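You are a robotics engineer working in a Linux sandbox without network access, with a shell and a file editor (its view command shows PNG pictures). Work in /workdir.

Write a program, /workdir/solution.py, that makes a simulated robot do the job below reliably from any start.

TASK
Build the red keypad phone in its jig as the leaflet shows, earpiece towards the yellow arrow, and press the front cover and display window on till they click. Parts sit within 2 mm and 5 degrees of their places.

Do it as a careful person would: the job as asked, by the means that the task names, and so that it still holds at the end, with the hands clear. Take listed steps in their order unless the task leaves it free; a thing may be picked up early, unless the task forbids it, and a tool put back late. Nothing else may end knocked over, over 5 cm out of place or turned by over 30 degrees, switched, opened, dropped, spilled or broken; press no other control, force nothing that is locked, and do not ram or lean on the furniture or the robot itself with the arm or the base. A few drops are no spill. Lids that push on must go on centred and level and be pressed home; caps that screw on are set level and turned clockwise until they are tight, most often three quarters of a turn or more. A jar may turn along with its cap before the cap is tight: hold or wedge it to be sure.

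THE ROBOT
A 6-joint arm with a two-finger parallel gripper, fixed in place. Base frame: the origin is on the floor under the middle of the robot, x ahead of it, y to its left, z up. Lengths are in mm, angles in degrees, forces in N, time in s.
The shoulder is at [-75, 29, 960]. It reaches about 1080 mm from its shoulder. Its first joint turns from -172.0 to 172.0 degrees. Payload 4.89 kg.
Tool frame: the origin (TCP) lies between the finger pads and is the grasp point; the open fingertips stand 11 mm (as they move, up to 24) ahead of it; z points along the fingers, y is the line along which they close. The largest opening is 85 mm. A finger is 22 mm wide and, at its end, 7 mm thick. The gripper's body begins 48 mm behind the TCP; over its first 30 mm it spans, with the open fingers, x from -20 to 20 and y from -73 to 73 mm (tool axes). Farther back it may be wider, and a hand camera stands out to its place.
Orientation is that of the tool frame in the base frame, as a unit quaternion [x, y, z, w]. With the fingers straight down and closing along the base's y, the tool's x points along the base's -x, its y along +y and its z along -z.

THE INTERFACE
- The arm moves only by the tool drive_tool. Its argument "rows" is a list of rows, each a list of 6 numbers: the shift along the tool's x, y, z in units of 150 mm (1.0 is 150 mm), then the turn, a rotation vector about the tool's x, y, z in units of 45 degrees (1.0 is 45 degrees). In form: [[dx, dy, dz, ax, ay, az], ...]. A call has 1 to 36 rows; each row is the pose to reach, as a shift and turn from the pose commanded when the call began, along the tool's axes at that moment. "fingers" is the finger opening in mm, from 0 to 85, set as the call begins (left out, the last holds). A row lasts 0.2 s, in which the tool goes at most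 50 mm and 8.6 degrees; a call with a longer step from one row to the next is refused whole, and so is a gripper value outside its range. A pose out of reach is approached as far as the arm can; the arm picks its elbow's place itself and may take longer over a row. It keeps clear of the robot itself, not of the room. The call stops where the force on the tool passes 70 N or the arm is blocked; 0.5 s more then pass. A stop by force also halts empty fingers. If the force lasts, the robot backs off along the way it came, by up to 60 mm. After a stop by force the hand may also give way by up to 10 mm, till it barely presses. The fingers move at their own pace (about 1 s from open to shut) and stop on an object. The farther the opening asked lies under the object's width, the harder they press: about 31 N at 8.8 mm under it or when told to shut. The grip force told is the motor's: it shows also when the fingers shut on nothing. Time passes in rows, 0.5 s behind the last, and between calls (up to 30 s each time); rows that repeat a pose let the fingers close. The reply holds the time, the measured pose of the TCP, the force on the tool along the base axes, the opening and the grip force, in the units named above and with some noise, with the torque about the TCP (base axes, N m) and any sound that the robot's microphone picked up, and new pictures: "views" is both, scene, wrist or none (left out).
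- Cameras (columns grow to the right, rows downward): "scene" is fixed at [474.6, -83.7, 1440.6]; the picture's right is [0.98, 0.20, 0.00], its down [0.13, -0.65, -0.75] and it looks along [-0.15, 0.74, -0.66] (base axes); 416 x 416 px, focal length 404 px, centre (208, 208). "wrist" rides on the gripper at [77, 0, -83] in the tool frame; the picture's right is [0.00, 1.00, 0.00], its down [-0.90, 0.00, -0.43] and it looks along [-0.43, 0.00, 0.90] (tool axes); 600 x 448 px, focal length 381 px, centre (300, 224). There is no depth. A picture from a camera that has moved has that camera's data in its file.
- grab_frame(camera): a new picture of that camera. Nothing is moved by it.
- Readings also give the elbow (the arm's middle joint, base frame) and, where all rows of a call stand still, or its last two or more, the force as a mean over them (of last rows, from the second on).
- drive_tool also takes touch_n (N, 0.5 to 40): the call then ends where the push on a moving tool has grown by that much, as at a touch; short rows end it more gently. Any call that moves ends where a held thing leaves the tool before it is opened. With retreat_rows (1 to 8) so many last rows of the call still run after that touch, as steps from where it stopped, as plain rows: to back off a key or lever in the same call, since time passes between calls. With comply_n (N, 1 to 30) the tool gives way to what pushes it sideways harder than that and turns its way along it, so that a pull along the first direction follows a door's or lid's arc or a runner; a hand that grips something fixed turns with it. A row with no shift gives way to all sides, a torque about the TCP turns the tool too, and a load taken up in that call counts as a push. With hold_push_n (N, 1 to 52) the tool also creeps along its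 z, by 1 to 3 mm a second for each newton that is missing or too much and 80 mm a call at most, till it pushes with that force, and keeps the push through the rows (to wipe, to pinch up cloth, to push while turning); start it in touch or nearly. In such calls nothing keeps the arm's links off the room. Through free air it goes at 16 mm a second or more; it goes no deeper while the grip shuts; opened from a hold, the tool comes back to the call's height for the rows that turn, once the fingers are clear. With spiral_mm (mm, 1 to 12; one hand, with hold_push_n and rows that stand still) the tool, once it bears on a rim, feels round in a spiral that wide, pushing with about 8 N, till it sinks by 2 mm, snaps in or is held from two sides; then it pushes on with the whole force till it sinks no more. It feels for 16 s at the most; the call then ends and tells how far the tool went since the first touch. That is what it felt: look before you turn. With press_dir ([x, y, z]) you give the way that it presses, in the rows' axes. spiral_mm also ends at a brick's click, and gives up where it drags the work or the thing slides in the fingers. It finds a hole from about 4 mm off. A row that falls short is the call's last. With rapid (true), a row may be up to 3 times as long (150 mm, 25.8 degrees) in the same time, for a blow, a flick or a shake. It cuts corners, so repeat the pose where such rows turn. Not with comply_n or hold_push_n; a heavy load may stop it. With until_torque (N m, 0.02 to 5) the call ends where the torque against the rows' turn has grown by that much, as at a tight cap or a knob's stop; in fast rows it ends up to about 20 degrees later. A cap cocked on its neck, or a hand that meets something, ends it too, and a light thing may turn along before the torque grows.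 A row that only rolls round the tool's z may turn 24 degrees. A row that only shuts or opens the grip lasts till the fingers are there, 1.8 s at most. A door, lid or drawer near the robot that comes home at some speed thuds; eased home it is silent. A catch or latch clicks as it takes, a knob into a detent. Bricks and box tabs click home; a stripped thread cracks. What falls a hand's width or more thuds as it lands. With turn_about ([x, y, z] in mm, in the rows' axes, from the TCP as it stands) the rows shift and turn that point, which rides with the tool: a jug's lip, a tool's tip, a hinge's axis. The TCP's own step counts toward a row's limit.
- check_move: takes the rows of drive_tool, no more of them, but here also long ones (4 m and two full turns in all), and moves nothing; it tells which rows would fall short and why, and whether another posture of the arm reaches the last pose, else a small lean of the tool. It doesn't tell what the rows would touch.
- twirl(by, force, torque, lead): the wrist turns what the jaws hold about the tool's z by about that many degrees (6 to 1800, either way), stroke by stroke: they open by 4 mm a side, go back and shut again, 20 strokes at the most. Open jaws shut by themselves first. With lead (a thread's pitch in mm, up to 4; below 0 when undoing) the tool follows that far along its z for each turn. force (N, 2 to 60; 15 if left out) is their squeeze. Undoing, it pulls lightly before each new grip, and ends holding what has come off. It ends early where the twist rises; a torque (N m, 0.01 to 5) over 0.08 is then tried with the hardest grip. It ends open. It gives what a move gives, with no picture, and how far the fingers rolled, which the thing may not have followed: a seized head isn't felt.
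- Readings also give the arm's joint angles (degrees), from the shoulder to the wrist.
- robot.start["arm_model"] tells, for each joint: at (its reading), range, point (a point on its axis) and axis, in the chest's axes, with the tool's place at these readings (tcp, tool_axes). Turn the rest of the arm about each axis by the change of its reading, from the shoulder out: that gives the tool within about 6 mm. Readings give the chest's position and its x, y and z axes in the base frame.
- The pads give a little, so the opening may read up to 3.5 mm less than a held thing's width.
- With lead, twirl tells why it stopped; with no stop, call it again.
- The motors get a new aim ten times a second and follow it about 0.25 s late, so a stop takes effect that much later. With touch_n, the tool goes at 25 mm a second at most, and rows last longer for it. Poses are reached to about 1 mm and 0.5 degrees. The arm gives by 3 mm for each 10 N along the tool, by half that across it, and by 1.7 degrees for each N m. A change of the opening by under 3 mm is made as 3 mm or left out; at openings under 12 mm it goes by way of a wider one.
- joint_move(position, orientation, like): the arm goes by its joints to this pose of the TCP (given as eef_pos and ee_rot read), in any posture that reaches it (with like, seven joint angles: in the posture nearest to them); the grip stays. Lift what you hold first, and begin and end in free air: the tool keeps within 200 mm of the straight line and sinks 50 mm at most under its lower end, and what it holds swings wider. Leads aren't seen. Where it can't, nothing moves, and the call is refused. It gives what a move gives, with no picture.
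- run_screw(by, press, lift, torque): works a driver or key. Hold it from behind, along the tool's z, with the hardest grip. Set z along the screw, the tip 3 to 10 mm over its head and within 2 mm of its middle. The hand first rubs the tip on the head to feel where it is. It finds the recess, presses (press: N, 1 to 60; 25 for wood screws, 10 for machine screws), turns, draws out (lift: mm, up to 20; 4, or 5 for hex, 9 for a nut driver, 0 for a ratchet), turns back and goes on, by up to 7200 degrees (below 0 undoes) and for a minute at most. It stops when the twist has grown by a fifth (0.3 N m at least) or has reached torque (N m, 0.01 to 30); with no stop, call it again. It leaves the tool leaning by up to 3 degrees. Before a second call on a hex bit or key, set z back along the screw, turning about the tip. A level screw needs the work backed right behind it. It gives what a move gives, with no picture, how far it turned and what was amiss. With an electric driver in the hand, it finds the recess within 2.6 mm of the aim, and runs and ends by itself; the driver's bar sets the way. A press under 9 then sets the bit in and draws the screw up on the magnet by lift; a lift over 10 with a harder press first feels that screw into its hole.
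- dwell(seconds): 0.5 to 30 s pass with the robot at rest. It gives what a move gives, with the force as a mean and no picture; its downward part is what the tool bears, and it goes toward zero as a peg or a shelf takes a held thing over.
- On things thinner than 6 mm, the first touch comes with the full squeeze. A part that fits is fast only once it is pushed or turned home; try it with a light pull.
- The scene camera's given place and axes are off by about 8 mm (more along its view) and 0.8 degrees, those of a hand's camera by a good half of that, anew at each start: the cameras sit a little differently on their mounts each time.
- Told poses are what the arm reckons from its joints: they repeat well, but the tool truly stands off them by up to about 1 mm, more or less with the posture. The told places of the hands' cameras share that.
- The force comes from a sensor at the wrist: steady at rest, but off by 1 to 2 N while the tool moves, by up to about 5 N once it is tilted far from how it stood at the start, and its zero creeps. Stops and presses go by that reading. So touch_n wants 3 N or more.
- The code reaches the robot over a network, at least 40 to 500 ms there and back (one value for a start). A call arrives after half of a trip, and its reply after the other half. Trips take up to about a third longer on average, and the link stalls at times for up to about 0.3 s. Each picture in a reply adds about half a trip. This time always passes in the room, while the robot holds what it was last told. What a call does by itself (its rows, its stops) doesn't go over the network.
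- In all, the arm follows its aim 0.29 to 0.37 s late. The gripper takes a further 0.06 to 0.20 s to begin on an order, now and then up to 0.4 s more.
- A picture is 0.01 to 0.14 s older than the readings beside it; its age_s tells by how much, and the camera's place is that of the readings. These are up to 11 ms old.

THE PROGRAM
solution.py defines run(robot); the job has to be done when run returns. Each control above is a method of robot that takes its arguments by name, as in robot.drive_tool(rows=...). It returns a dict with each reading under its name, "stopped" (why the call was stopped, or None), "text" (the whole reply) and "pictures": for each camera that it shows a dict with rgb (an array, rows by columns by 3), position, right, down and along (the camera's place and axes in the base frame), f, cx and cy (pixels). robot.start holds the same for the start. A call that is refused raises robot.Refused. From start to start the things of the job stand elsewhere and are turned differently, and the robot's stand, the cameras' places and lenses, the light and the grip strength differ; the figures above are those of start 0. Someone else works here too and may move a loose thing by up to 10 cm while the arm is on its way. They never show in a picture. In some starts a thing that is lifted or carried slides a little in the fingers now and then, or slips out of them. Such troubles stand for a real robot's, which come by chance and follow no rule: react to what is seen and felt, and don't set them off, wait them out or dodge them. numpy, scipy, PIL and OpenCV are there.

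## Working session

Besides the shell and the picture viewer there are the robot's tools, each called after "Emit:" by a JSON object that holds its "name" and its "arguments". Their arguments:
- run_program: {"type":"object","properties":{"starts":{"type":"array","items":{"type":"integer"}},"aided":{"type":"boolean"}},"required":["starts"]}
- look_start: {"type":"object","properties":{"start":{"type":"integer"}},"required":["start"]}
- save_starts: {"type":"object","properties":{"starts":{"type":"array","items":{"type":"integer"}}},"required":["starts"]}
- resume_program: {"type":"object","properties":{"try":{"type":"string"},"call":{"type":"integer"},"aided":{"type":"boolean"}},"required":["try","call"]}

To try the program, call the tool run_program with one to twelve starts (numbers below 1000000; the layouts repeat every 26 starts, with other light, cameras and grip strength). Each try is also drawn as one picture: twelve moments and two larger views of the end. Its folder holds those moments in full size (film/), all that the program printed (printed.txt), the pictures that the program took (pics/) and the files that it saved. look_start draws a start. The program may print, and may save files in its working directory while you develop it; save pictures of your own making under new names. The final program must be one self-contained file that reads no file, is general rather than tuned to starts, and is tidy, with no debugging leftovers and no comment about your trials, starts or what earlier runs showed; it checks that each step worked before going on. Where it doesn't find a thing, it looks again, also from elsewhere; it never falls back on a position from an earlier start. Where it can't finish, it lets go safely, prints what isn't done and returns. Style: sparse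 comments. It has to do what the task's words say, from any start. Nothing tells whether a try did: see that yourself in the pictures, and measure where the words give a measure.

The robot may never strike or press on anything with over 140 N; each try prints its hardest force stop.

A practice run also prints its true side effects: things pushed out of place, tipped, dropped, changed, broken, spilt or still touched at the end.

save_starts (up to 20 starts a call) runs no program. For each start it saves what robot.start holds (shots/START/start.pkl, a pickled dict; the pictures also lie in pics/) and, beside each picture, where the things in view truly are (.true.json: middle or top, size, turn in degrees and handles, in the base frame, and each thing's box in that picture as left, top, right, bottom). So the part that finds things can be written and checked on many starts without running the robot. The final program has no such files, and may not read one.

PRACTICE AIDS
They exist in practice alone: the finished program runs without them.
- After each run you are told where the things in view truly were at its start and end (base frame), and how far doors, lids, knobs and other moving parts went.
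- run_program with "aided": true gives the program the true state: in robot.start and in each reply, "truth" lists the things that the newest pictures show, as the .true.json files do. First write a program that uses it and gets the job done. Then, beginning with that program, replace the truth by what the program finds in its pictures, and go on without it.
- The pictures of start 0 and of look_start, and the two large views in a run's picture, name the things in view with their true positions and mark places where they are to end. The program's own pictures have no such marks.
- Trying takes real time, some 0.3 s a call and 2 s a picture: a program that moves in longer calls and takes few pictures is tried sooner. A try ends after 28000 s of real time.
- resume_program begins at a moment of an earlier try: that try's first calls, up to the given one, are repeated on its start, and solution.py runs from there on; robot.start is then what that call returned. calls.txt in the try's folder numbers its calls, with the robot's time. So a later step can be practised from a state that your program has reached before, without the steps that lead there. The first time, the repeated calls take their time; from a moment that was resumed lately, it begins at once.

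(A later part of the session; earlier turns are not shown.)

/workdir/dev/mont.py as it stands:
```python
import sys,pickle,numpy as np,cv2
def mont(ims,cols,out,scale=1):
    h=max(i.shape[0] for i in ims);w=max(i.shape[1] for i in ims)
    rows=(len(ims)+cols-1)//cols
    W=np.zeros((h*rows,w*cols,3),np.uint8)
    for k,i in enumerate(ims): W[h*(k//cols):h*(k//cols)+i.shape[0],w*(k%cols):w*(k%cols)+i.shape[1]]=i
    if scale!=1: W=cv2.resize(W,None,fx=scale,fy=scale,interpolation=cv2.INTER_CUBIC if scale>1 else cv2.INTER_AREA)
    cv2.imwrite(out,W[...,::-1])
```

```bash
cd /workdir; sed -n 126,140p runs/005_start0/printed.txt | cut -c1-200; python3 -c "
import pickle
db=pickle.load(open('runs/005_start0/db.pkl','rb'))
for k in db:
    if k.startswith(('pcb','shell')): print(k,db[k]['q'])
"
```

```text
go [348.46 666.87 859.08] err [-0.66  0.03  0.22] [0.   0.   0.28] F [-0.1, 0.0, 0.1] w 84.7 None
go [265.7  726.04 795.99] err [-0.9  -0.54 -0.09] [-0.01 -0.32  0.2 ] F [-0.6, 1.4, 0.2] w 84.7 None
go [250.14 711.52 806.42] err [-0.74  0.68 -0.42] [-0.26  0.02  0.18] F [0.2, 0.3, -0.4] w 84.7 None
go [264.04 678.3  795.99] err [-0.24  0.3   0.01] [-0.08 -0.05  0.13] F [-0.5, 1.0, -1.1] w 84.7 None
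go [239.23 704.9  815.94] err [-0.33  0.1  -0.24] [-0.14  0.06  0.14] F [0.1, -0.3, 0.2] w 84.7 None
go [217.96 727.7  795.99] err [-0.36  0.3  -0.09] [-0.07 -0.01  0.11] F [0.1, -0.7, 0.8] w 84.7 None
go [242.77 701.1  815.94] err [-0.17  0.7  -0.14] [-0.26 -0.13  0.16] F [-0.2, 0.4, -0.8] w 84.7 None
go [228.66 691.49 818.05] err [-0.16  0.21 -0.45] [ 0.1  -0.14  0.01] F [0.8, -0.9, -0.3] w 84.7 None
go [279.46 738.87 801.08] err [-4.76 -4.17  1.32] [ 3.73 -4.25 -0.21] F [-1.1, 2.2, 0.2] w 84.7 None
go [279.46 738.87 861.08] err [-9.36 -8.67  0.72] [ 3.77 -3.94 -0.25] F [0.4, -0.5, -0.3] w 84.7 None
go [558.7  555.04 795.99] err [-5.2  -5.14  8.61] [ 3.71 -4.12  0.04] F [-0.9, 1.2, 0.0] w 84.7 None
go [543.14 540.52 806.42] err [-6.24 -5.12  6.68] [ 3.92 -4.   -0.14] F [0.4, -0.2, -0.4] w 84.7 None
go [557.04 507.3  795.99] err [-5.04 -4.2   6.11] [ 3.93 -4.04 -0.08] F [0.1, 0.9, -1.3] w 84.7 None
go [532.23 533.9  815.94] err [-6.03 -5.8   5.96] [ 3.79 -4.17  0.08] F [0.6, -0.8, 0.2] w 84.7 None
go [510.96 556.7  795.99] err [-4.76 -4.4   5.51] [ 4.06 -4.16 -0.14] F [0.5, -1.2, 0.9] w 84.7 None
shell0 [54.7, 53.9, 0.0, 59.5, 88.5, 85.1, 10.7]
shell1 [56.8, 39.4, 0.0, 88.7, 127.9, 90.1, 13.9]
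shell2 [44.8, 36.8, 0.0, 100.8, 138.2, 64.4, 91.8]
shell3 [60.8, 39.4, 0.0, 86.7, 123.0, 99.7, 107.9]
shell4 [67.7, 47.1, 0.0, 76.5, 112.4, 113.0, -63.0]
shell5 [53.3, 35.9, 0.0, 94.7, 132.6, 80.2, -79.6]
shell6 [59.4, 33.4, 0.0, 107.6, 160.2, 95.3, 15.4]
shell7 [53.5, 76.9, 0.0, 15.4, 47.7, 82.7, 7.5]
pcb0 [61.5, 60.1, 0.0, 47.2, 83.1, 82.5, 16.7]
pcb1 [64.7, 44.5, 0.0, 78.7, 122.9, 90.1, 21.5]
pcb2 [53.9, 40.2, 0.0, 95.2, 140.3, 65.2, 101.7]
pcb3 [68.2, 45.1, 0.0, 75.2, 115.9, 99.1, 115.4]
pcb4 [74.3, 54.6, 0.0, 60.7, 101.4, 111.6, -56.1]
pcb5 [61.6, 40.6, 0.0, 86.0, 129.7, 80.8, -71.2]
pcb6 [68.4, 38.1, 0.0, 97.8, 154.3, 98.6, 24.0]
pcb7 [60.2, 82.0, 0.0, 3.2, 47.2, 79.2, 13.7]
```

```bash
cd /workdir; python3 -c "
import sys;sys.path.insert(0,'dev')
from mont import *
db=pickle.load(open('runs/005_start0/db.pkl','rb'))
ims=[db[n]['rgb'][::-1,::-1][40:400,110:490] for n in 'shell0 shell3 shell5 shell6'.split()]
mont(ims,2,'pics/a.png',2.2)
"
```

```text
(no output)
```

View /workdir/pics/a.png

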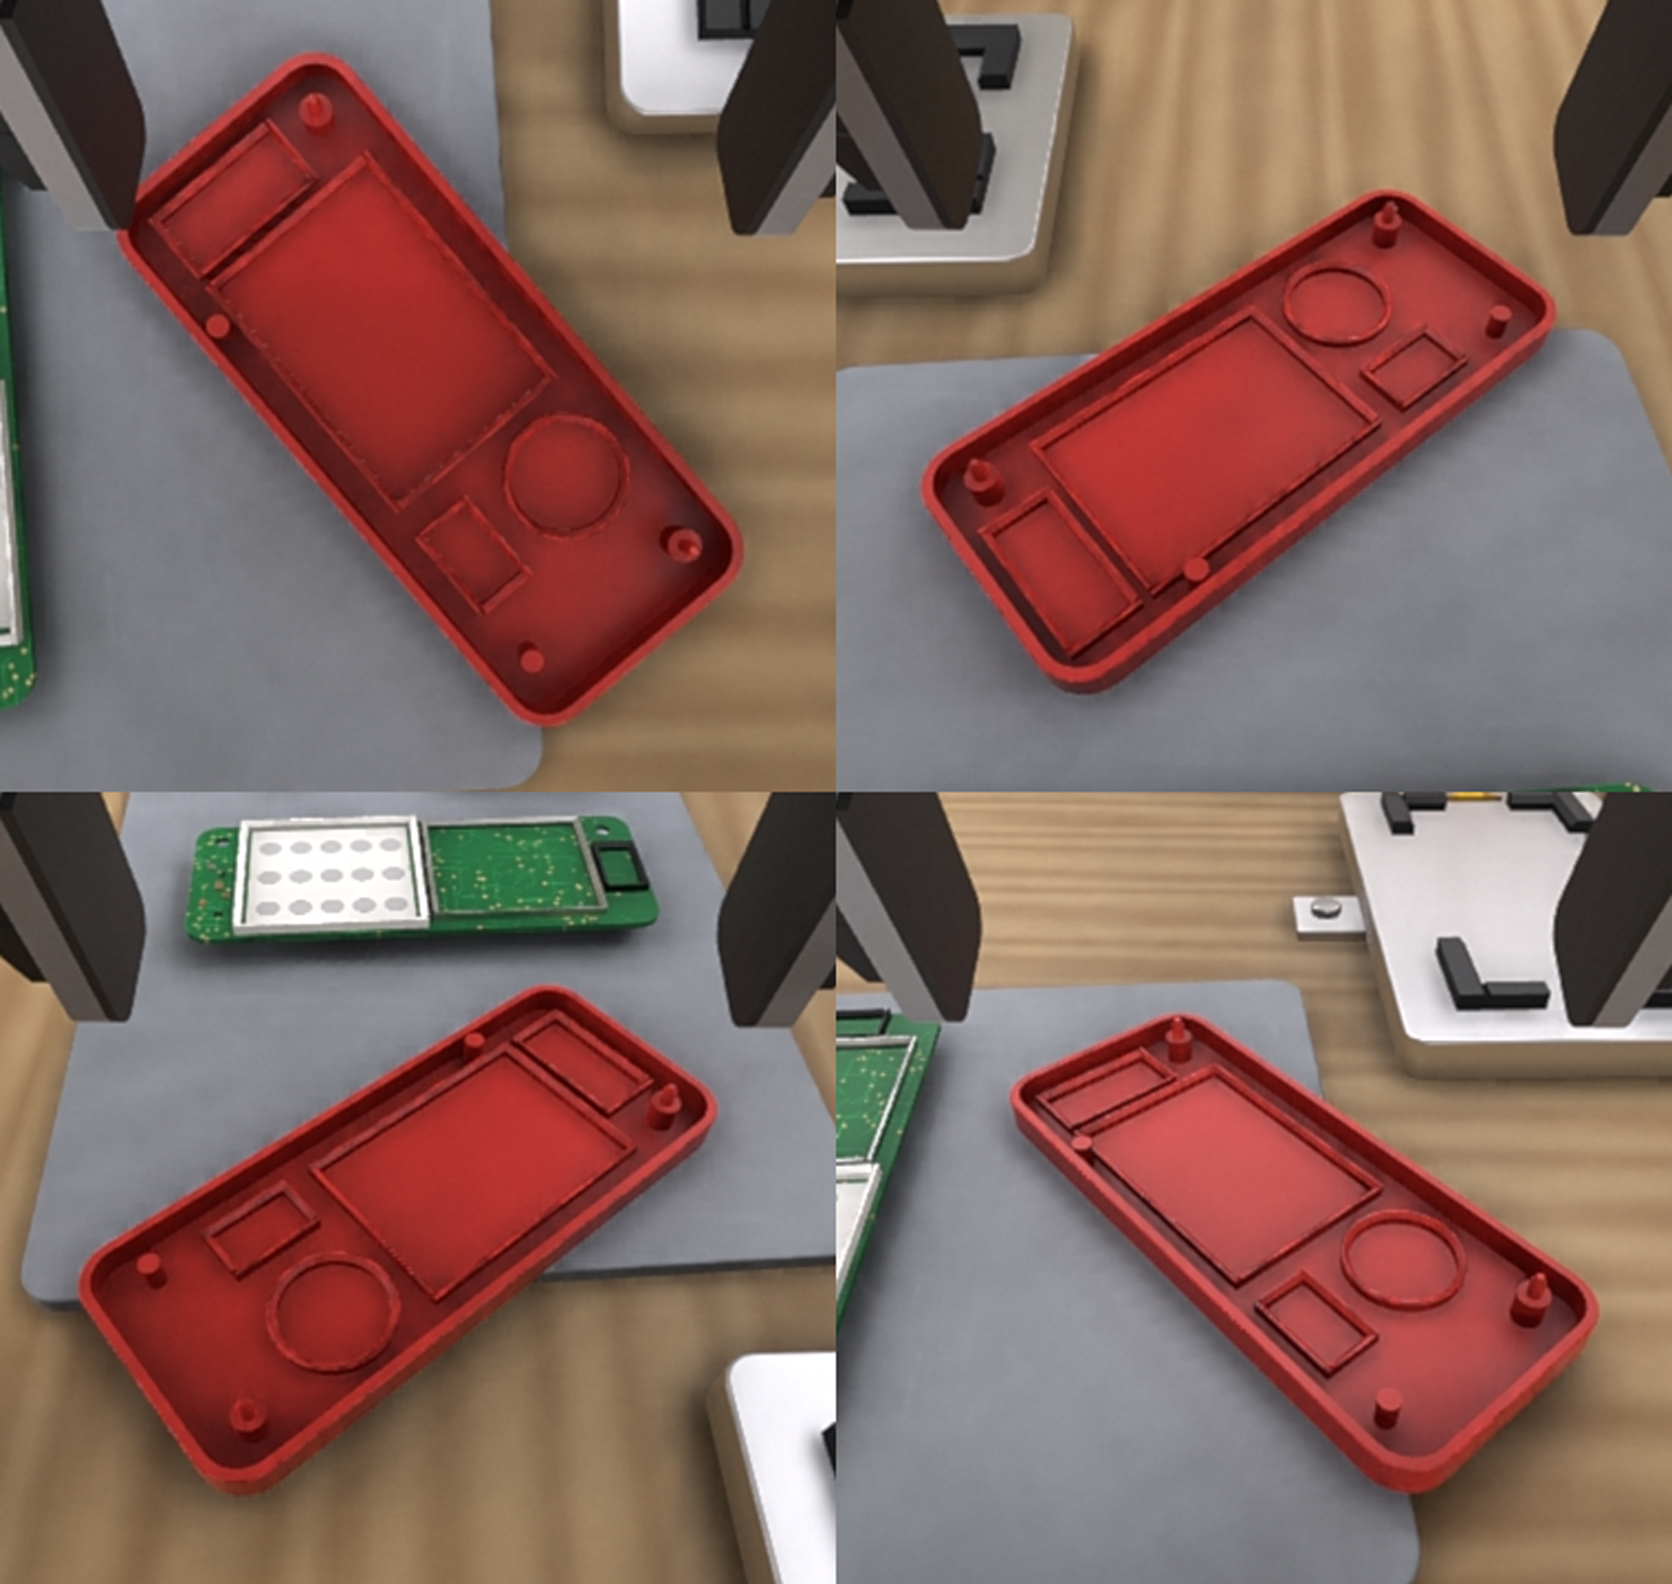

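```bash
cd /workdir; cat > dev/ba.py <<'E'
import sys,pickle,numpy as np,cv2
from scipy.spatial.transform import Rotation as Rot
from scipy.optimize import least_squares
from scipy.sparse import lil_matrix
np.set_printoptions(precision=3,suppress=True,linewidth=200)
db=pickle.load(open(sys.argv[1],'rb'))
names=[k for k in db if not k.startswith(('fing','touch'))]
def camR(d):
    M=np.c_[d['right'],d['down'],d['along']];U,_,V=np.linalg.svd(M);return U@V
C=[np.array(db[k]['position']) for k in names];R=[camR(db[k]) for k in names];f=380.9
st=np.stack([db[k]['rgb'].mean(2) for k in names]); fm=cv2.dilate(((st.std(0)<14)).astype(np.uint8),np.ones((15,15)))
sift=cv2.SIFT_create(contrastThreshold=0.015)
S=3
F=[]
for i,k in enumerate(names):
    # features on an orthophoto at z=753
    d=R[i][:,2];c=C[i]+d*(753-C[i][2])/d[2]
    n=150*S
    X,Y=np.meshgrid((np.arange(2*n)-n)/S+c[0],c[1]-(np.arange(2*n)-n)/S)
    P=(np.dstack([X,Y,X*0+753])-C[i])@R[i]
    u=(P[...,0]/P[...,2]*f+299.5).astype(np.float32);v=(P[...,1]/P[...,2]*f+223.5).astype(np.float32)
    g=cv2.cvtColor(db[k]['rgb'],cv2.COLOR_RGB2GRAY)
    o=cv2.remap(g,u,v,cv2.INTER_CUBIC);m=cv2.erode(cv2.remap(1-fm,u,v,cv2.INTER_NEAREST),np.ones((9,9)))
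    kp,de=sift.detectAndCompute(o,m)
    ok=[j for j,p in enumerate(kp) if p.size<14]
    pt=np.array([kp[j].pt for j in ok])-.25;de=de[ok]
    W=np.c_[(pt[:,0]-n)/S+c[0],c[1]-(pt[:,1]-n)/S,np.full(len(pt),753)]
    P=(W-C[i])@R[i];F.append((P[:,:2]/P[:,2:]*f,de,W))
par={}
def find(a):
    while par.setdefault(a,a)!=a: a=par[a]
    return a
bf=cv2.BFMatcher()
for i in range(len(names)):
  for j in range(i):
    D=np.linalg.norm(F[i][2][:,None,:2]-F[j][2][None,:,:2],axis=2)<16
    if D.sum()<50: continue
    ms=[m[0] for m in bf.knnMatch(F[i][1],F[j][1],2,mask=D.astype(np.uint8)) if len(m)==2 and m[0].distance<.6*m[1].distance and m[0].distance<160]
    if len(ms)<12: continue
    a=F[i][2][[m.queryIdx for m in ms],:2];b=F[j][2][[m.trainIdx for m in ms],:2]
    H,inl=cv2.estimateAffine2D(a,b,ransacReprojThreshold=2.5)
    for m,o in zip(ms,inl.ravel()):
        if o: par[find((i,m.queryIdx))]=find((j,m.trainIdx))
tr={}
for a in list(par): tr.setdefault(find(a),[]).append(a)
tr=[t for t in tr.values() if len(t)>=3 and len({a[0] for a in t})==len(t)]
print(len(tr),sum(map(len,tr)))
ci=np.array([a[0] for t in tr for a in t]);pi=np.array([k for k,t in enumerate(tr) for a in t]);uv=np.array([F[a[0]][0][a[1]] for t in tr for a in t])
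print(dict(zip(names,np.bincount(ci,minlength=len(names)).tolist())))
X0=np.array([F[t[0][0]][2][t[0][1]] for t in tr]);C=np.array(C);R=np.array(R);N=len(names)
def cams(x):
    e=x[10:10+6*N].reshape(N,6)
    Rm=Rot.from_rotvec(x[3:6],degrees=True).as_matrix()
    return C+R@x[:3]+e[:,:3],Rot.from_rotvec(e[:,3:],degrees=True).as_matrix()@R@Rm,e
def res(x):
    Cc,Rc,e=cams(x);X=x[10+6*N:].reshape(-1,3)
    P=np.einsum('ni,nij->nj',X[pi]-Cc[ci],Rc[ci]);q=P[:,:2]/P[:,2:]
    r=(q*(1+x[7]*(q*q).sum(1,keepdims=True))*(f+x[6])+x[8:10]-uv)/.2
    r=r/(1+(r*r).sum(1,keepdims=True)/4)**.4
    return np.r_[r.ravel(),(e/[.25,.25,.25,.05,.05,.05]).ravel(),x[6:10]*PW]
from scipy.sparse.linalg import spsolve
import scipy.sparse as sp
M=len(ci)
def jac(x):
    r0=res(x);cols=[];rows=[];vals=[]
    for k in range(10):
        h=1e-5;y=x.copy();y[k]+=h;d=(res(y)-r0)/h;nz=np.nonzero(d)[0];rows+=[nz];cols+=[nz*0+k];vals+=[d[nz]]
    for k in range(6):
        y=x.copy();y[10+k:10+6*N:6]+=1e-5;d=(res(y)-r0)/1e-5
        rows+=[np.arange(2*M),2*M+np.arange(N)*6+k];cols+=[10+6*np.repeat(ci,2)+k,10+np.arange(N)*6+k];vals+=[d[:2*M],d[2*M+np.arange(N)*6+k]]
    for k in range(3):
        y=x.copy();y[10+6*N+k::3]+=1e-5;d=(res(y)-r0)/1e-5
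        rows+=[np.arange(2*M)];cols+=[10+6*N+3*np.repeat(pi,2)+k];vals+=[d[:2*M]]
    return r0,sp.csr_matrix((np.concatenate(vals),(np.concatenate(rows),np.concatenate(cols))),shape=(len(r0),len(x)))
x=np.r_[np.zeros(10+6*N),X0.ravel()]
for PW in (np.array([1e3,1e5,1e3,1e3]),np.array([.01,1,.1,.1]),np.array([1e3,1e5,1e3,1e3])):
    lam=1e-3
    for it in range(60):
        r,J=jac(x);A=(J.T@J).tocsc();g=J.T@r
        while lam<1e3:
            dx=-spsolve(A+sp.diags(A.diagonal()*lam+1e-6).tocsc(),g)
            if (res(x+dx)**2).sum()<r@r: x=x+dx;lam/=5;break
            lam*=10
        else: break
    Cc,Rc,e=cams(x)
    print(x[:10],r@r,'med px',np.median(np.abs(r[:2*M]))*.2,'e rms',e.std(0))
for k,ee in zip(names,e):
    if k.startswith(('jig','pcb')): print(k,ee)
for i,k in enumerate(names): db[k]['C']=Cc[i];db[k]['Rc']=Rc[i]
for k in db:
    if k not in names:
        r=camR(db[k]);db[k]['C']=db[k]['position']+r@x[:3];db[k]['Rc']=r@Rot.from_rotvec(x[3:6],degrees=True).as_matrix()
pickle.dump(db,open(sys.argv[2],'wb'))
E
time python3 dev/ba.py runs/005_start0/db.pkl dev/db0.pkl
```

```text
1459 7602
{'jig0': 88, 'jig1': 31, 'jig2': 65, 'jig3': 39, 'jig4': 76, 'jig5': 38, 'jig6': 68, 'jig7': 31, 'jig8': 84, 'jig9': 42, 'jig10': 45, 'jig11': 33, 'jig12': 51, 'shell0': 227, 'shell1': 150, 'shell2': 87, 'shell3': 34, 'shell4': 57, 'shell5': 41, 'shell6': 64, 'shell7': 212, 'pcb0': 369, 'pcb1': 296, 'pcb2': 450, 'pcb3': 233, 'pcb4': 424, 'pcb5': 207, 'pcb6': 143, 'pcb7': 326, 'cover0': 108, 'cover1': 97, 'cover2': 138, 'cover3': 95, 'cover4': 181, 'cover5': 148, 'cover6': 84, 'cover7': 85, 'mat0': 208, 'mat1': 141, 'mat2': 173, 'mat3': 138, 'mat4': 166, 'mat5': 125, 'mat6': 84, 'mat7': 115, 'right0': 33, 'right1': 45, 'right2': 125, 'right3': 86, 'right4': 126, 'right5':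 34, 'right6': 11, 'right7': 30, 'left0': 214, 'left1': 144, 'left2': 296, 'left3': 327, 'left4': 34}
[ 2.2   -2.571 -3.656  0.288 -0.217 -0.471  0.     0.     0.     0.   ] 8304.342509972847 med px 0.057897636322526536 e rms [0.087 0.125 0.118 0.018 0.014 0.019]
[ 2.23  -2.553 -3.731  0.285 -0.213 -0.468  0.138  0.     0.094  0.06 ] 8299.084787856647 med px 0.05789748960294764 e rms [0.087 0.125 0.12  0.019 0.014 0.019]
[ 2.2   -2.572 -3.653  0.288 -0.217 -0.471  0.     0.     0.     0.   ] 8299.590610740155 med px 0.05794536945050405 e rms [0.087 0.125 0.12  0.018 0.014 0.019]
jig0 [ 0.009 -0.059  0.142 -0.016  0.011  0.036]
jig1 [ 0.209  0.315 -0.168 -0.007 -0.022 -0.033]
jig2 [ 0.049 -0.304 -0.051 -0.016 -0.025  0.009]
jig3 [ 0.138  0.121 -0.148  0.008  0.003 -0.008]
jig4 [-0.031 -0.113 -0.065 -0.006  0.001  0.021]
jig5 [ 0.    -0.132 -0.02   0.031 -0.022 -0.085]
jig6 [ 0.065 -0.209  0.394 -0.021  0.002  0.034]
jig7 [ 0.073  0.006  0.082 -0.003 -0.03  -0.004]
jig8 [-0.247  0.015  0.167 -0.015  0.015  0.025]
jig9 [ 0.042  0.033 -0.234 -0.022  0.01   0.008]
jig10 [-0.041 -0.026  0.025 -0.022 -0.013 -0.005]
jig11 [ 0.162  0.187 -0.087  0.003 -0.007  0.006]
jig12 [ 0.015 -0.085  0.064 -0.01  -0.006  0.012]
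pcb0 [ 0.105 -0.135 -0.144 -0.017  0.012  0.016]
pcb1 [-0.115 -0.014 -0.029  0.004 -0.007 -0.001]
pcb2 [ 0.078  0.176 -0.221 -0.043 -0.007 -0.001]
pcb3 [ 0.104  0.243  0.103  0.012 -0.02   0.018]
pcb4 [ 0.036  0.151  0.147  0.007  0.004 -0.001]
pcb5 [ 0.051 -0.03  -0.037 -0.011  0.    -0.007]
pcb6 [ 0.099  0.252 -0.152  0.019  0.015  0.001]
pcb7 [-0.006 -0.112 -0.052 -0.008  0.004  0.011]
real	5m47.940s
user	6m3.883s
sys	0m7.783s
```

```bash
cd /workdir; cat > dev/ortho.py <<'E'
import sys,pickle,numpy as np,cv2
sys.path.insert(0,'dev')
from mont import mont
f=380.9
def ortho(d,c,yaw,z,hw,hh,S):
    a=np.radians(yaw);ex=np.array([np.cos(a),np.sin(a),0]);ey=np.array([-np.sin(a),np.cos(a),0])
    X,Y=np.meshgrid((np.arange(int(2*hw*S))+.5)/S-hw,hh-(np.arange(int(2*hh*S))+.5)/S)
    P=(np.array([c[0],c[1],z])+X[...,None]*ex+Y[...,None]*ey-d['C'])@d['Rc']
    u=(P[...,0]/P[...,2]*f+299.5).astype(np.float32);v=(P[...,1]/P[...,2]*f+223.5).astype(np.float32)
    return cv2.remap(d['rgb'],u,v,cv2.INTER_CUBIC)
def grid(o,hw,hh,S,step=10):
    o=o.copy()
    for x in np.arange(-int(hw/step)*step,hw,step):
        for y in np.arange(-int(hh/step)*step,hh,step):
            cv2.drawMarker(o,(int((x+hw)*S),int((hh-y)*S)),(0,255,255),cv2.MARKER_CROSS,7 if x or y else 21)
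    return o
def stack(db,names,c,yaw,z,hw,hh,S,g=1):
    o=np.median([ortho(db[n],c,yaw,z,hw,hh,S) for n in names],0)
    return grid(np.clip(255*(o/255)**g,0,255).astype(np.uint8),hw,hh,S)
E
python3 -c "
import sys;sys.path.insert(0,'dev')
from ortho import *
db=pickle.load(open('dev/db0.pkl','rb'))
sh=['shell%d'%i for i in (0,1,2,4,7)];pc=['pcb%d'%i for i in (0,1,2,4,7)];co=['cover%d'%i for i in (0,1,2,4,7)]
ims=[stack(db,sh,(310,631),174,748.5,30,67,8,.7),stack(db,pc,(241,703),-42,755.5,30,67,8),stack(db,co,(534,532),-47,754,30,67,8)]
mont(ims,3,'pics/a.png')
"
```

```text
(no output)
```

View /workdir/pics/a.png

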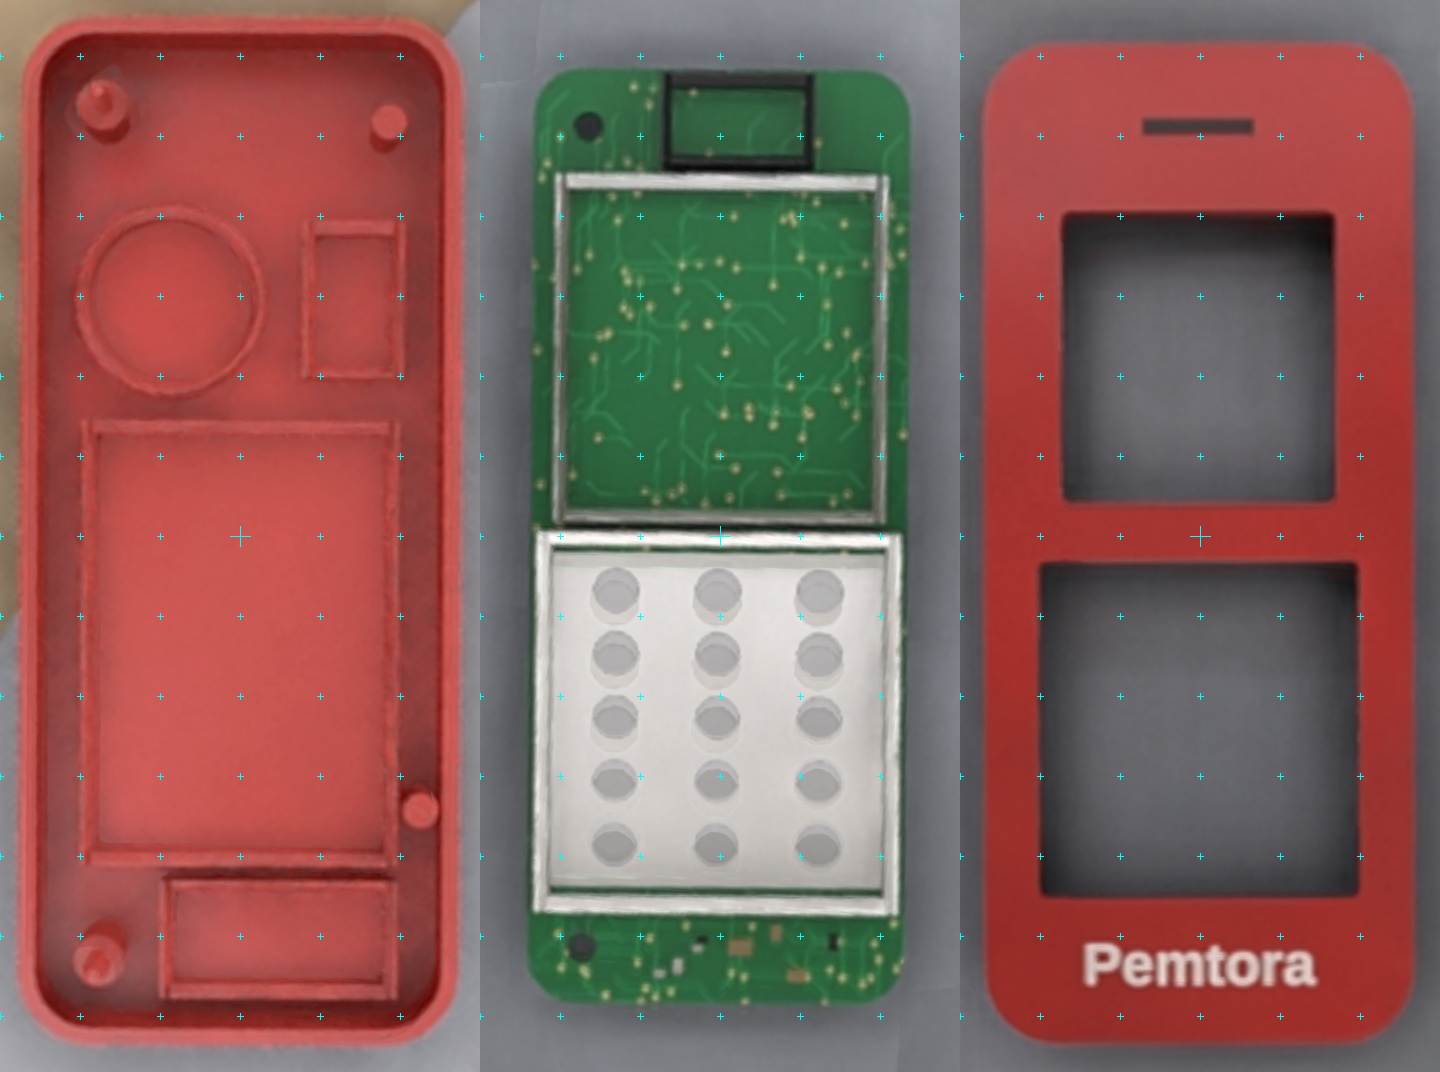

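```bash
cd /workdir; cat > dev/sweep.py <<'E'
from ortho import *
def sweep(db,names,c,yaw,off,hw,hh,zs):
    a=np.radians(yaw);cc=np.array(c)+off[0]*np.array([np.cos(a),np.sin(a)])+off[1]*np.array([-np.sin(a),np.cos(a)])
    sc=[]
    for z in zs:
        G=[]
        for n in names:
            o=cv2.GaussianBlur(ortho(db[n],cc,yaw,z,hw,hh,6).astype(np.float32),(0,0),1)
            g=np.r_[np.gradient(o,axis=0).ravel(),np.gradient(o,axis=1).ravel()];G.append(g/(np.linalg.norm(g)+1e-6))
        sc.append((np.mean(G,0)**2).sum())
    sc=np.array(sc);pk=[i for i in range(1,len(zs)-1) if sc[i]>sc[i-1] and sc[i]>sc[i+1]]
    return [(round(float(zs[i]),2),round(float(sc[i]),2)) for i in sorted(pk,key=lambda i:-sc[i])[:2]]
if __name__=='__main__':
    db=pickle.load(open('dev/db0.pkl','rb'));zs=np.arange(738,762,.1)
    N=lambda p,n=8:[p+str(i) for i in range(n)]
    for nm,off,hw,hh in [('wall',(26,20),2,8),('wallL',(-26,20),2,8),('wallend',(0,62),8,2),('ring',(-9,30),12,12),('rib',(0,13.8),10,2),('ribx',(-18.7,-10),2,10),('motor',(14.5,30),7,10),('post',(18,50),2.7,2.7),('post2',(22,-33),2.6,2.6),('pin',(-17,52),3.5,3.5)]:
        print('shell',nm,sweep(db,N('shell'),(310,631),174,off,hw,hh,zs))
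    for nm,off,hw,hh in [('surf',(0,24),12,12),('surf2',(0,-54),12,3),('dome',(0,-23),15,12),('dframe',(0,44.8),10,1.5),('dframe',(-19.8,24),1.5,10),('kframe',(0,-46.5),10,1.6),('kframe',(22.5,-24),1.6,10),('ear',(2,52.5),10,6)]:
        print('pcb',nm,sweep(db,N('pcb'),(241,703),-42,off,hw,hh,zs))
    for nm,off,hw,hh in [('text',(0,-54),14,4),('slot',(0,51),8,3),('bar',(0,0),12,5),('side',(27,0),2,10)]:
        print('cover',nm,sweep(db,N('cover'),(534,532),-47,off,hw,hh,zs))
    for nm,p,c in [('mat','mat',(619,503)),('disp','mat',(559,447)),('spk','right',(634,424)),('mot','right',(598,390)),('win','right',(681,462))]:
        h={'mat':15,'disp':20,'spk':10.5,'mot':5,'win':21}[nm];print(nm,sweep(db,N(p),c,-47,(0,0),h,h,zs))
    for nm,c,h in [('bat',(214,782),15),('aer',(164,727),5),('ear',(140,701),6)]:print(nm,sweep(db,N('left',5),c,-42,(0,0),h,h,zs))
    ims=[stack(db,['jig%d'%i for i in (0,2,4,6,8)],(452,662),-45,752,72,92,6)]
    r=lambda p,c,y,z,hw,hh,S=12:grid(ortho(db[p],c,y,z,hw,hh,S),hw,hh,S,5)
    cv2.imwrite('pics/a.png',ims[0][...,::-1])
    mont([r('left0',(214,782),-42,757.2,24,29),r('mat0',(619,503),-47,760,24,29),r('mat0',(559,447),-47,756,24,29),r('right0',(681,462),-47,755,24,29),
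      np.vstack([r('left0',(164,727),-42,757.2,24,14.5),r('left0',(140,701),-42,756,24,14.5)]),np.vstack([r('right0',(634,424),-47,757.2,24,14.5),r('right0',(598,390),-47,757.2,24,14.5)])],3,'pics/b.png',.8)
E
python3 dev/sweep.py
```

```text
shell wall [(752.2, 0.78), (746.5, 0.31)]
shell wallL [(752.0, 0.85), (746.2, 0.23)]
shell wallend [(752.1, 0.81), (740.5, 0.36)]
shell ring [(748.7, 0.4), (745.3, 0.22)]
shell rib [(748.9, 0.59), (738.1, 0.24)]
shell ribx [(749.0, 0.58), (746.1, 0.29)]
shell motor [(748.9, 0.49), (746.0, 0.19)]
shell post [(752.4, 0.84), (746.2, 0.4)]
shell post2 [(752.2, 0.87), (748.9, 0.31)]
shell pin [(752.4, 0.69), (746.2, 0.38)]
pcb surf [(752.7, 0.94), (750.0, 0.25)]
pcb surf2 [(753.2, 0.84), (750.3, 0.24)]
pcb dome [(752.7, 0.95), (745.7, 0.22)]
pcb dframe [(755.2, 0.84), (757.3, 0.39)]
pcb dframe [(754.9, 0.78), (744.4, 0.56)]
pcb kframe [(753.9, 0.85), (755.1, 0.74)]
pcb kframe [(755.2, 0.82), (750.1, 0.47)]
pcb ear [(755.1, 0.51), (752.9, 0.49)]
cover text [(753.1, 0.98), (749.9, 0.41)]
cover slot [(752.7, 0.93), (749.3, 0.33)]
cover bar [(753.0, 0.83), (743.6, 0.36)]
cover side [(753.0, 0.81), (749.8, 0.64)]
mat [(758.9, 0.91), (752.5, 0.3)]
disp [(755.4, 0.87), (751.4, 0.44)]
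spk [(756.7, 0.87), (746.9, 0.2)]
mot [(756.6, 0.74), (754.0, 0.49)]
win [(753.1, 0.46), (754.5, 0.45)]
bat [(756.7, 0.89), (759.8, 0.26)]
aer [(757.2, 0.36), (749.2, 0.31)]
ear [(755.2, 0.72), (742.1, 0.34)]
```

View /workdir/pics/a.png

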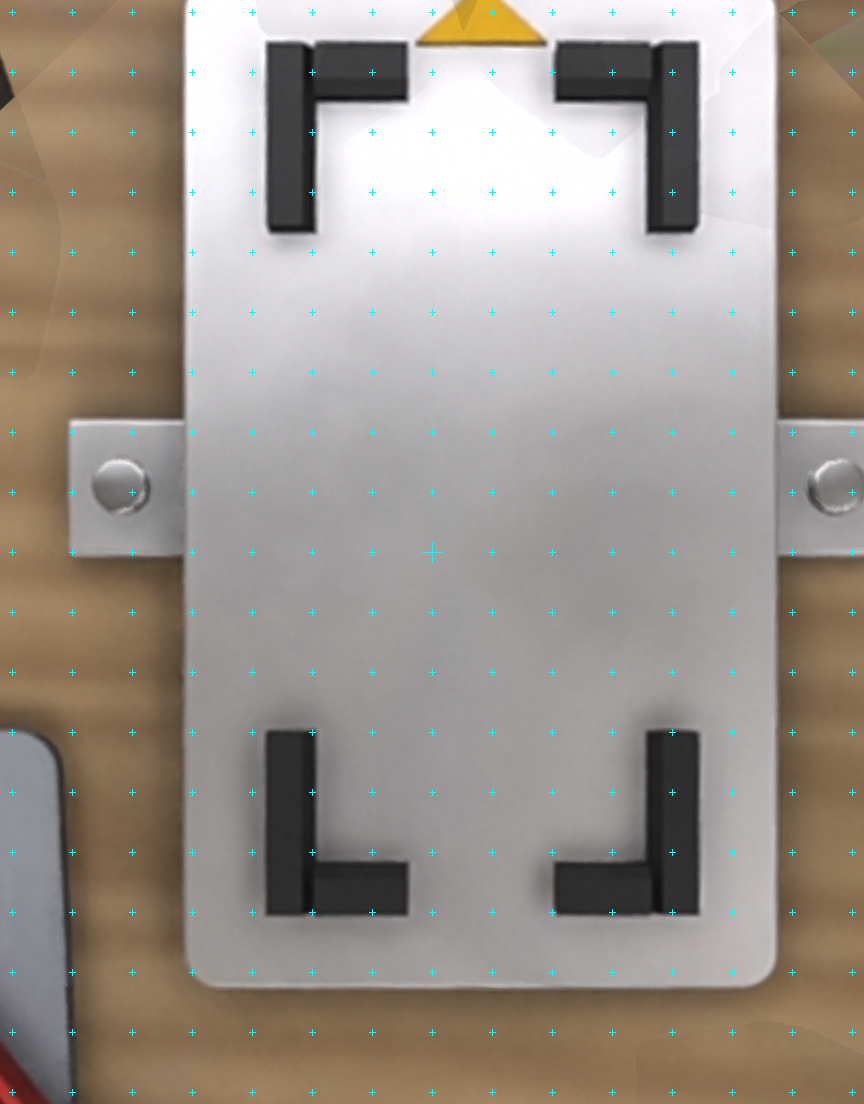

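View /workdir/pics/b.png

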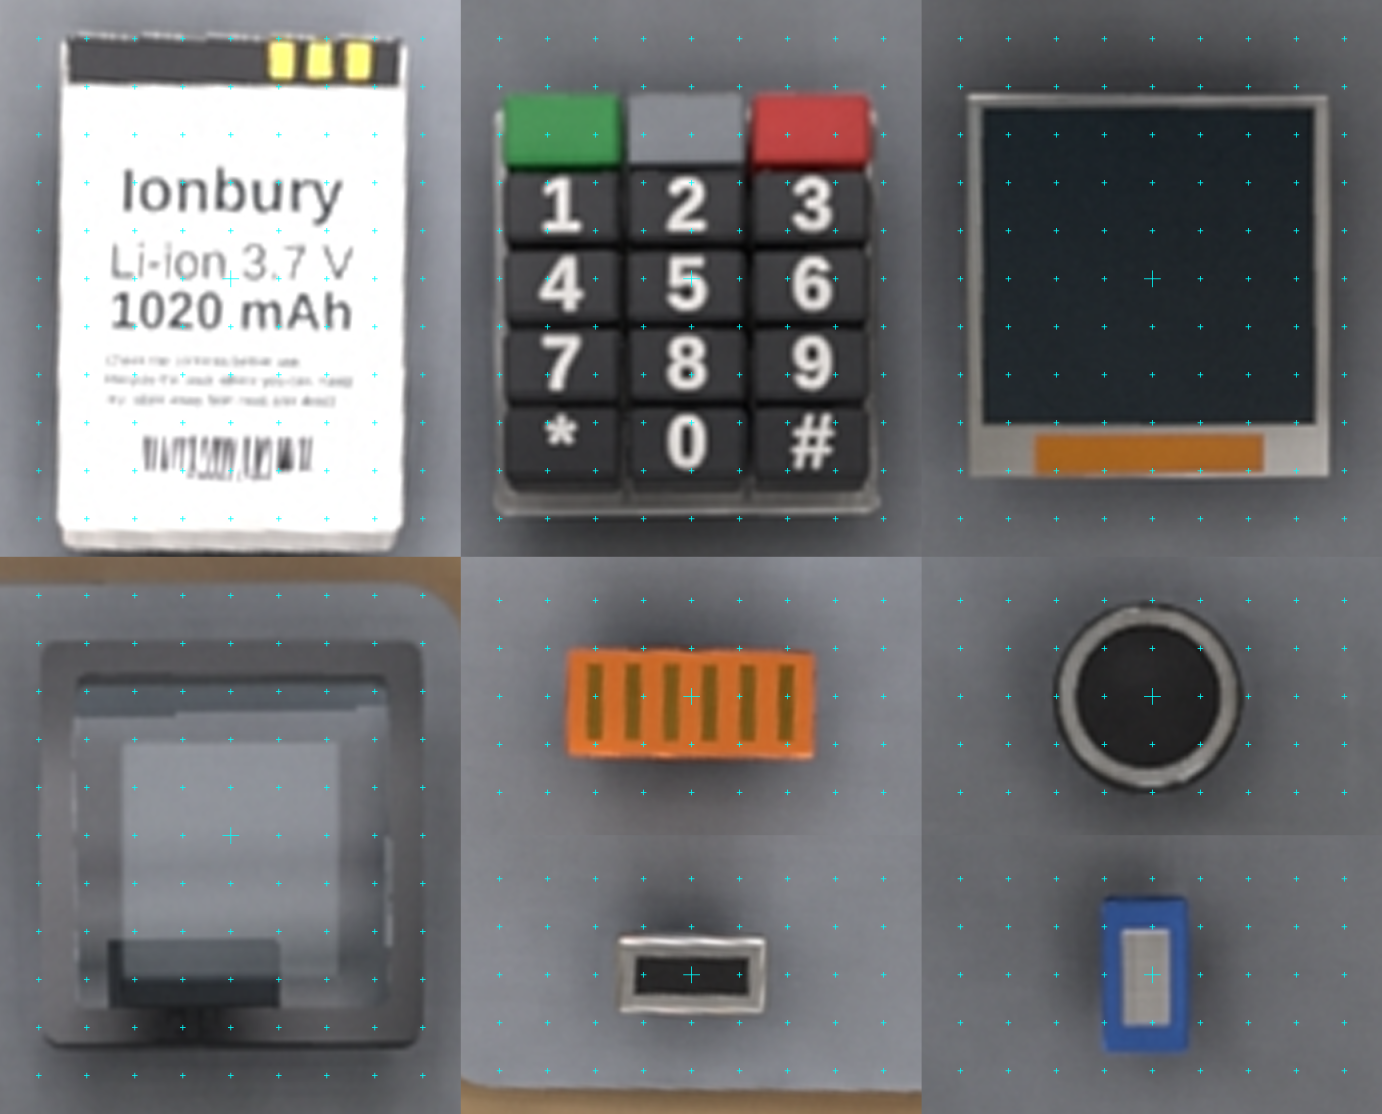

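```bash
cd /workdir
cat > dev/geo.py <<'E'
import sys,pickle,numpy as np,cv2
sys.path.insert(0,'dev')
from ortho import *
# averaged edge profiles in an object's frame: prints gradient peaks along a line
def prof(db,names,c,yaw,z,axis,at,half,lo,hi,thr=.12):
    a=np.radians(yaw);ex=np.array([np.cos(a),np.sin(a),0]);ey=np.array([-np.sin(a),np.cos(a),0])
    t=np.arange(lo,hi,.05);s=np.linspace(at-half,at+half,15);T,S=np.meshgrid(t,s)
    X,Y=(T,S) if axis=='x' else (S,T)
    G=[]
    for n in names:
        d=db[n];P=(np.array([c[0],c[1],z])+X[...,None]*ex+Y[...,None]*ey-d['C'])@d['Rc']
        u=(P[...,0]/P[...,2]*f+299.5).astype(np.float32);v=(P[...,1]/P[...,2]*f+223.5).astype(np.float32)
        o=cv2.remap(d['rgb'].astype(np.float32),u,v,cv2.INTER_CUBIC).mean(0)
        o=cv2.GaussianBlur(o,(1,0),sigmaX=.01,sigmaY=2);G.append(np.linalg.norm(np.gradient(o,axis=0),axis=1))
    g=np.median(G,0)*7
    return ' '.join('%.2f(%d)'%(t[i],g[i]) for i in range(1,len(t)-1) if g[i]>g[i-1] and g[i]>=g[i+1] and g[i]>thr*g.max())
E
python3 - <<'E'
import sys;sys.path.insert(0,'dev')
from geo import *
from sweep import sweep
db=pickle.load(open('dev/db0.pkl','rb'));zs=np.arange(738,762,.1)
J=['jig%d'%i for i in range(13)];Jt=['jig%d'%i for i in (0,2,4,6,8,10,11)]
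a=np.radians(-45);c=np.array([452,662])+8.2*np.array([np.cos(a),np.sin(a)])+11.7*np.array([-np.sin(a),np.cos(a)]);print(c)
for nm,off,hw,hh in [('plate',(49.5,-40),3,10),('plate',(-49.5,-40),3,10),('plateend',(0,-85),10,3),('arrow',(0,77),8,3),('blk',(35.5,-55),2,8),('blk',(-35.5,-55),2,8),('blkin',(27.5,-52),3,6),('tab',(60,0),13,13)]:
    print(nm,sweep(db,J,c,-45,off,hw,hh,zs))
for z in (751.2,755):
  print(z)
  for ax,at,h,lo,hi in [('x',-52,5,-55,55),('x',52,5,-55,55),('y',20,4,-92,92),('y',-20,4,-92,92),('y',32,2,-92,92),('x',-68,2,-55,55),('y',0,.3,65,92),('x',74,.3,-15,15)]:
    print(ax,at,prof(db,Jt,c,-45,z,ax,at,h,lo,hi))
ims=[]
for w in (85,40,12):
    d=db['fing%d'%w];im=cv2.resize(d['rgb'],None,fx=2,fy=2,interpolation=cv2.INTER_CUBIC);im=(255*(im/255)**.6).astype(np.uint8)
    W=d['width'];tip=24.2-57.15+np.sqrt(57.15**2-(W/2-5)**2)
    for s in (-1,1):
        V=np.array([[x,s*y,z] for x in (-11,11) for y in (W/2,W/2+7) for z in (tip,tip-37)])
        P=(V@d['R'].T+d['p']-d['C'])@d['Rc'];uv=(P[:,:2]/P[:,2:]*f+[299.5,223.5]+.5)*2-.5
        for i in range(8):
            for b in (1,2,4):
                if i&b: cv2.line(im,tuple((uv[i]*16).astype(int)),tuple((uv[i^b]*16).astype(int)),(0,255,0),1,cv2.LINE_AA,4)
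    ims.append(im[560:])
mont(ims,1,'pics/a.png')
E
```

```text
[466.07142495 664.47487373]
plate [(750.4, 0.94), (744.0, 0.25)]
plate [(750.4, 0.89), (739.5, 0.26)]
plateend [(750.9, 0.84), (739.1, 0.13)]
arrow [(752.9, 0.64), (748.5, 0.37)]
blk [(755.2, 0.83), (761.8, 0.39)]
blk [(754.4, 0.6), (745.8, 0.46)]
blkin [(751.9, 0.85), (744.9, 0.52)]
tab [(743.1, 0.6), (750.4, 0.33)]
751.2
x -52 -49.60(33) -36.05(53) -35.60(30) -27.65(61) 27.70(67) 35.85(14) 36.55(87) 49.40(61)
x 52 -49.55(102) -49.45(97) -36.00(120) -29.90(22) -27.65(125) 27.70(118) 30.50(17) 35.90(31) 36.50(111) 49.40(82)
y 20 -84.70(65) -84.50(72) -72.50(73) -72.35(70) -63.65(63) -63.25(56) 63.65(116) 64.55(21) 64.65(22) 64.90(20) 73.75(113) 74.15(65) 84.45(118)
y -20 -84.60(61) -84.40(55) -83.95(18) -83.85(16) -83.70(17) -72.45(62) -72.35(62) -63.55(55) -63.35(53) 63.70(123) 64.50(21) 64.70(25) 64.85(24) 73.70(113) 74.15(82) 84.40(110)
y 32 -84.55(62) -83.80(13) -72.55(80) -72.25(81) -41.45(72) -41.25(64) 41.65(102) 42.80(23) 42.95(23) 73.80(106) 84.40(110)
x -68 -49.65(44) -36.00(54) -35.70(44) -29.95(17) -28.05(20) -12.25(65) 12.20(61) 28.60(22) 30.45(22) 35.90(18) 36.55(91) 49.45(65)
y 0 73.05(105) 73.65(40) 74.05(52) 82.45(19) 83.00(33) 83.30(42) 83.45(46) 84.35(79)
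x 74 -12.20(20) -11.85(24) -10.95(59) -10.55(47) -10.30(40) -9.80(17) 9.65(14) 9.85(16) 10.10(19) 10.45(34) 10.85(52) 11.15(53) 12.25(18) 12.75(21) 13.75(7) 14.35(7)
755
x -52 -48.85(35) -35.60(51) -27.50(52) -27.25(61) -26.65(16) 26.85(67) 29.85(11) 35.60(88) 35.90(70) 48.20(64)
x 52 -48.75(103) -35.40(124) -29.45(22) -27.50(102) -27.25(129) 27.05(124) 29.65(18) 35.70(114) 48.30(81)
y 20 -83.50(71) -83.25(60) -71.60(80) -62.80(62) 61.75(117) 62.05(96) 62.90(25) 66.00(14) 71.85(116) 82.30(108)
y -20 -83.40(61) -82.55(17) -71.50(65) -62.75(56) 61.80(123) 62.90(28) 65.95(15) 71.90(115) 72.05(120) 82.25(109)
y 32 -83.50(63) -83.40(64) -83.25(56) -71.45(94) -41.25(68) 40.35(103) 40.50(99) 41.60(26) 41.80(25) 41.90(24) 71.95(121) 82.25(97)
x -68 -49.00(39) -35.50(57) -29.85(11) -29.35(21) -27.60(21) -12.15(67) -12.05(65) 11.75(63) 11.85(63) 27.80(23) 29.65(23) 29.85(21) 35.65(93) 48.30(65)
y 0 70.95(98) 71.10(105) 71.85(55) 71.95(59) 72.20(51) 80.35(19) 80.50(19) 80.70(27) 80.95(32) 81.45(51) 81.55(49) 82.05(62) 82.85(13)
x 74 -9.60(8) -8.80(46) -8.60(40) -8.45(41) -8.05(33) -7.10(9) 7.75(25) 8.00(32) 8.10(32) 8.60(43) 8.70(43) 9.00(33) 9.70(6)
```

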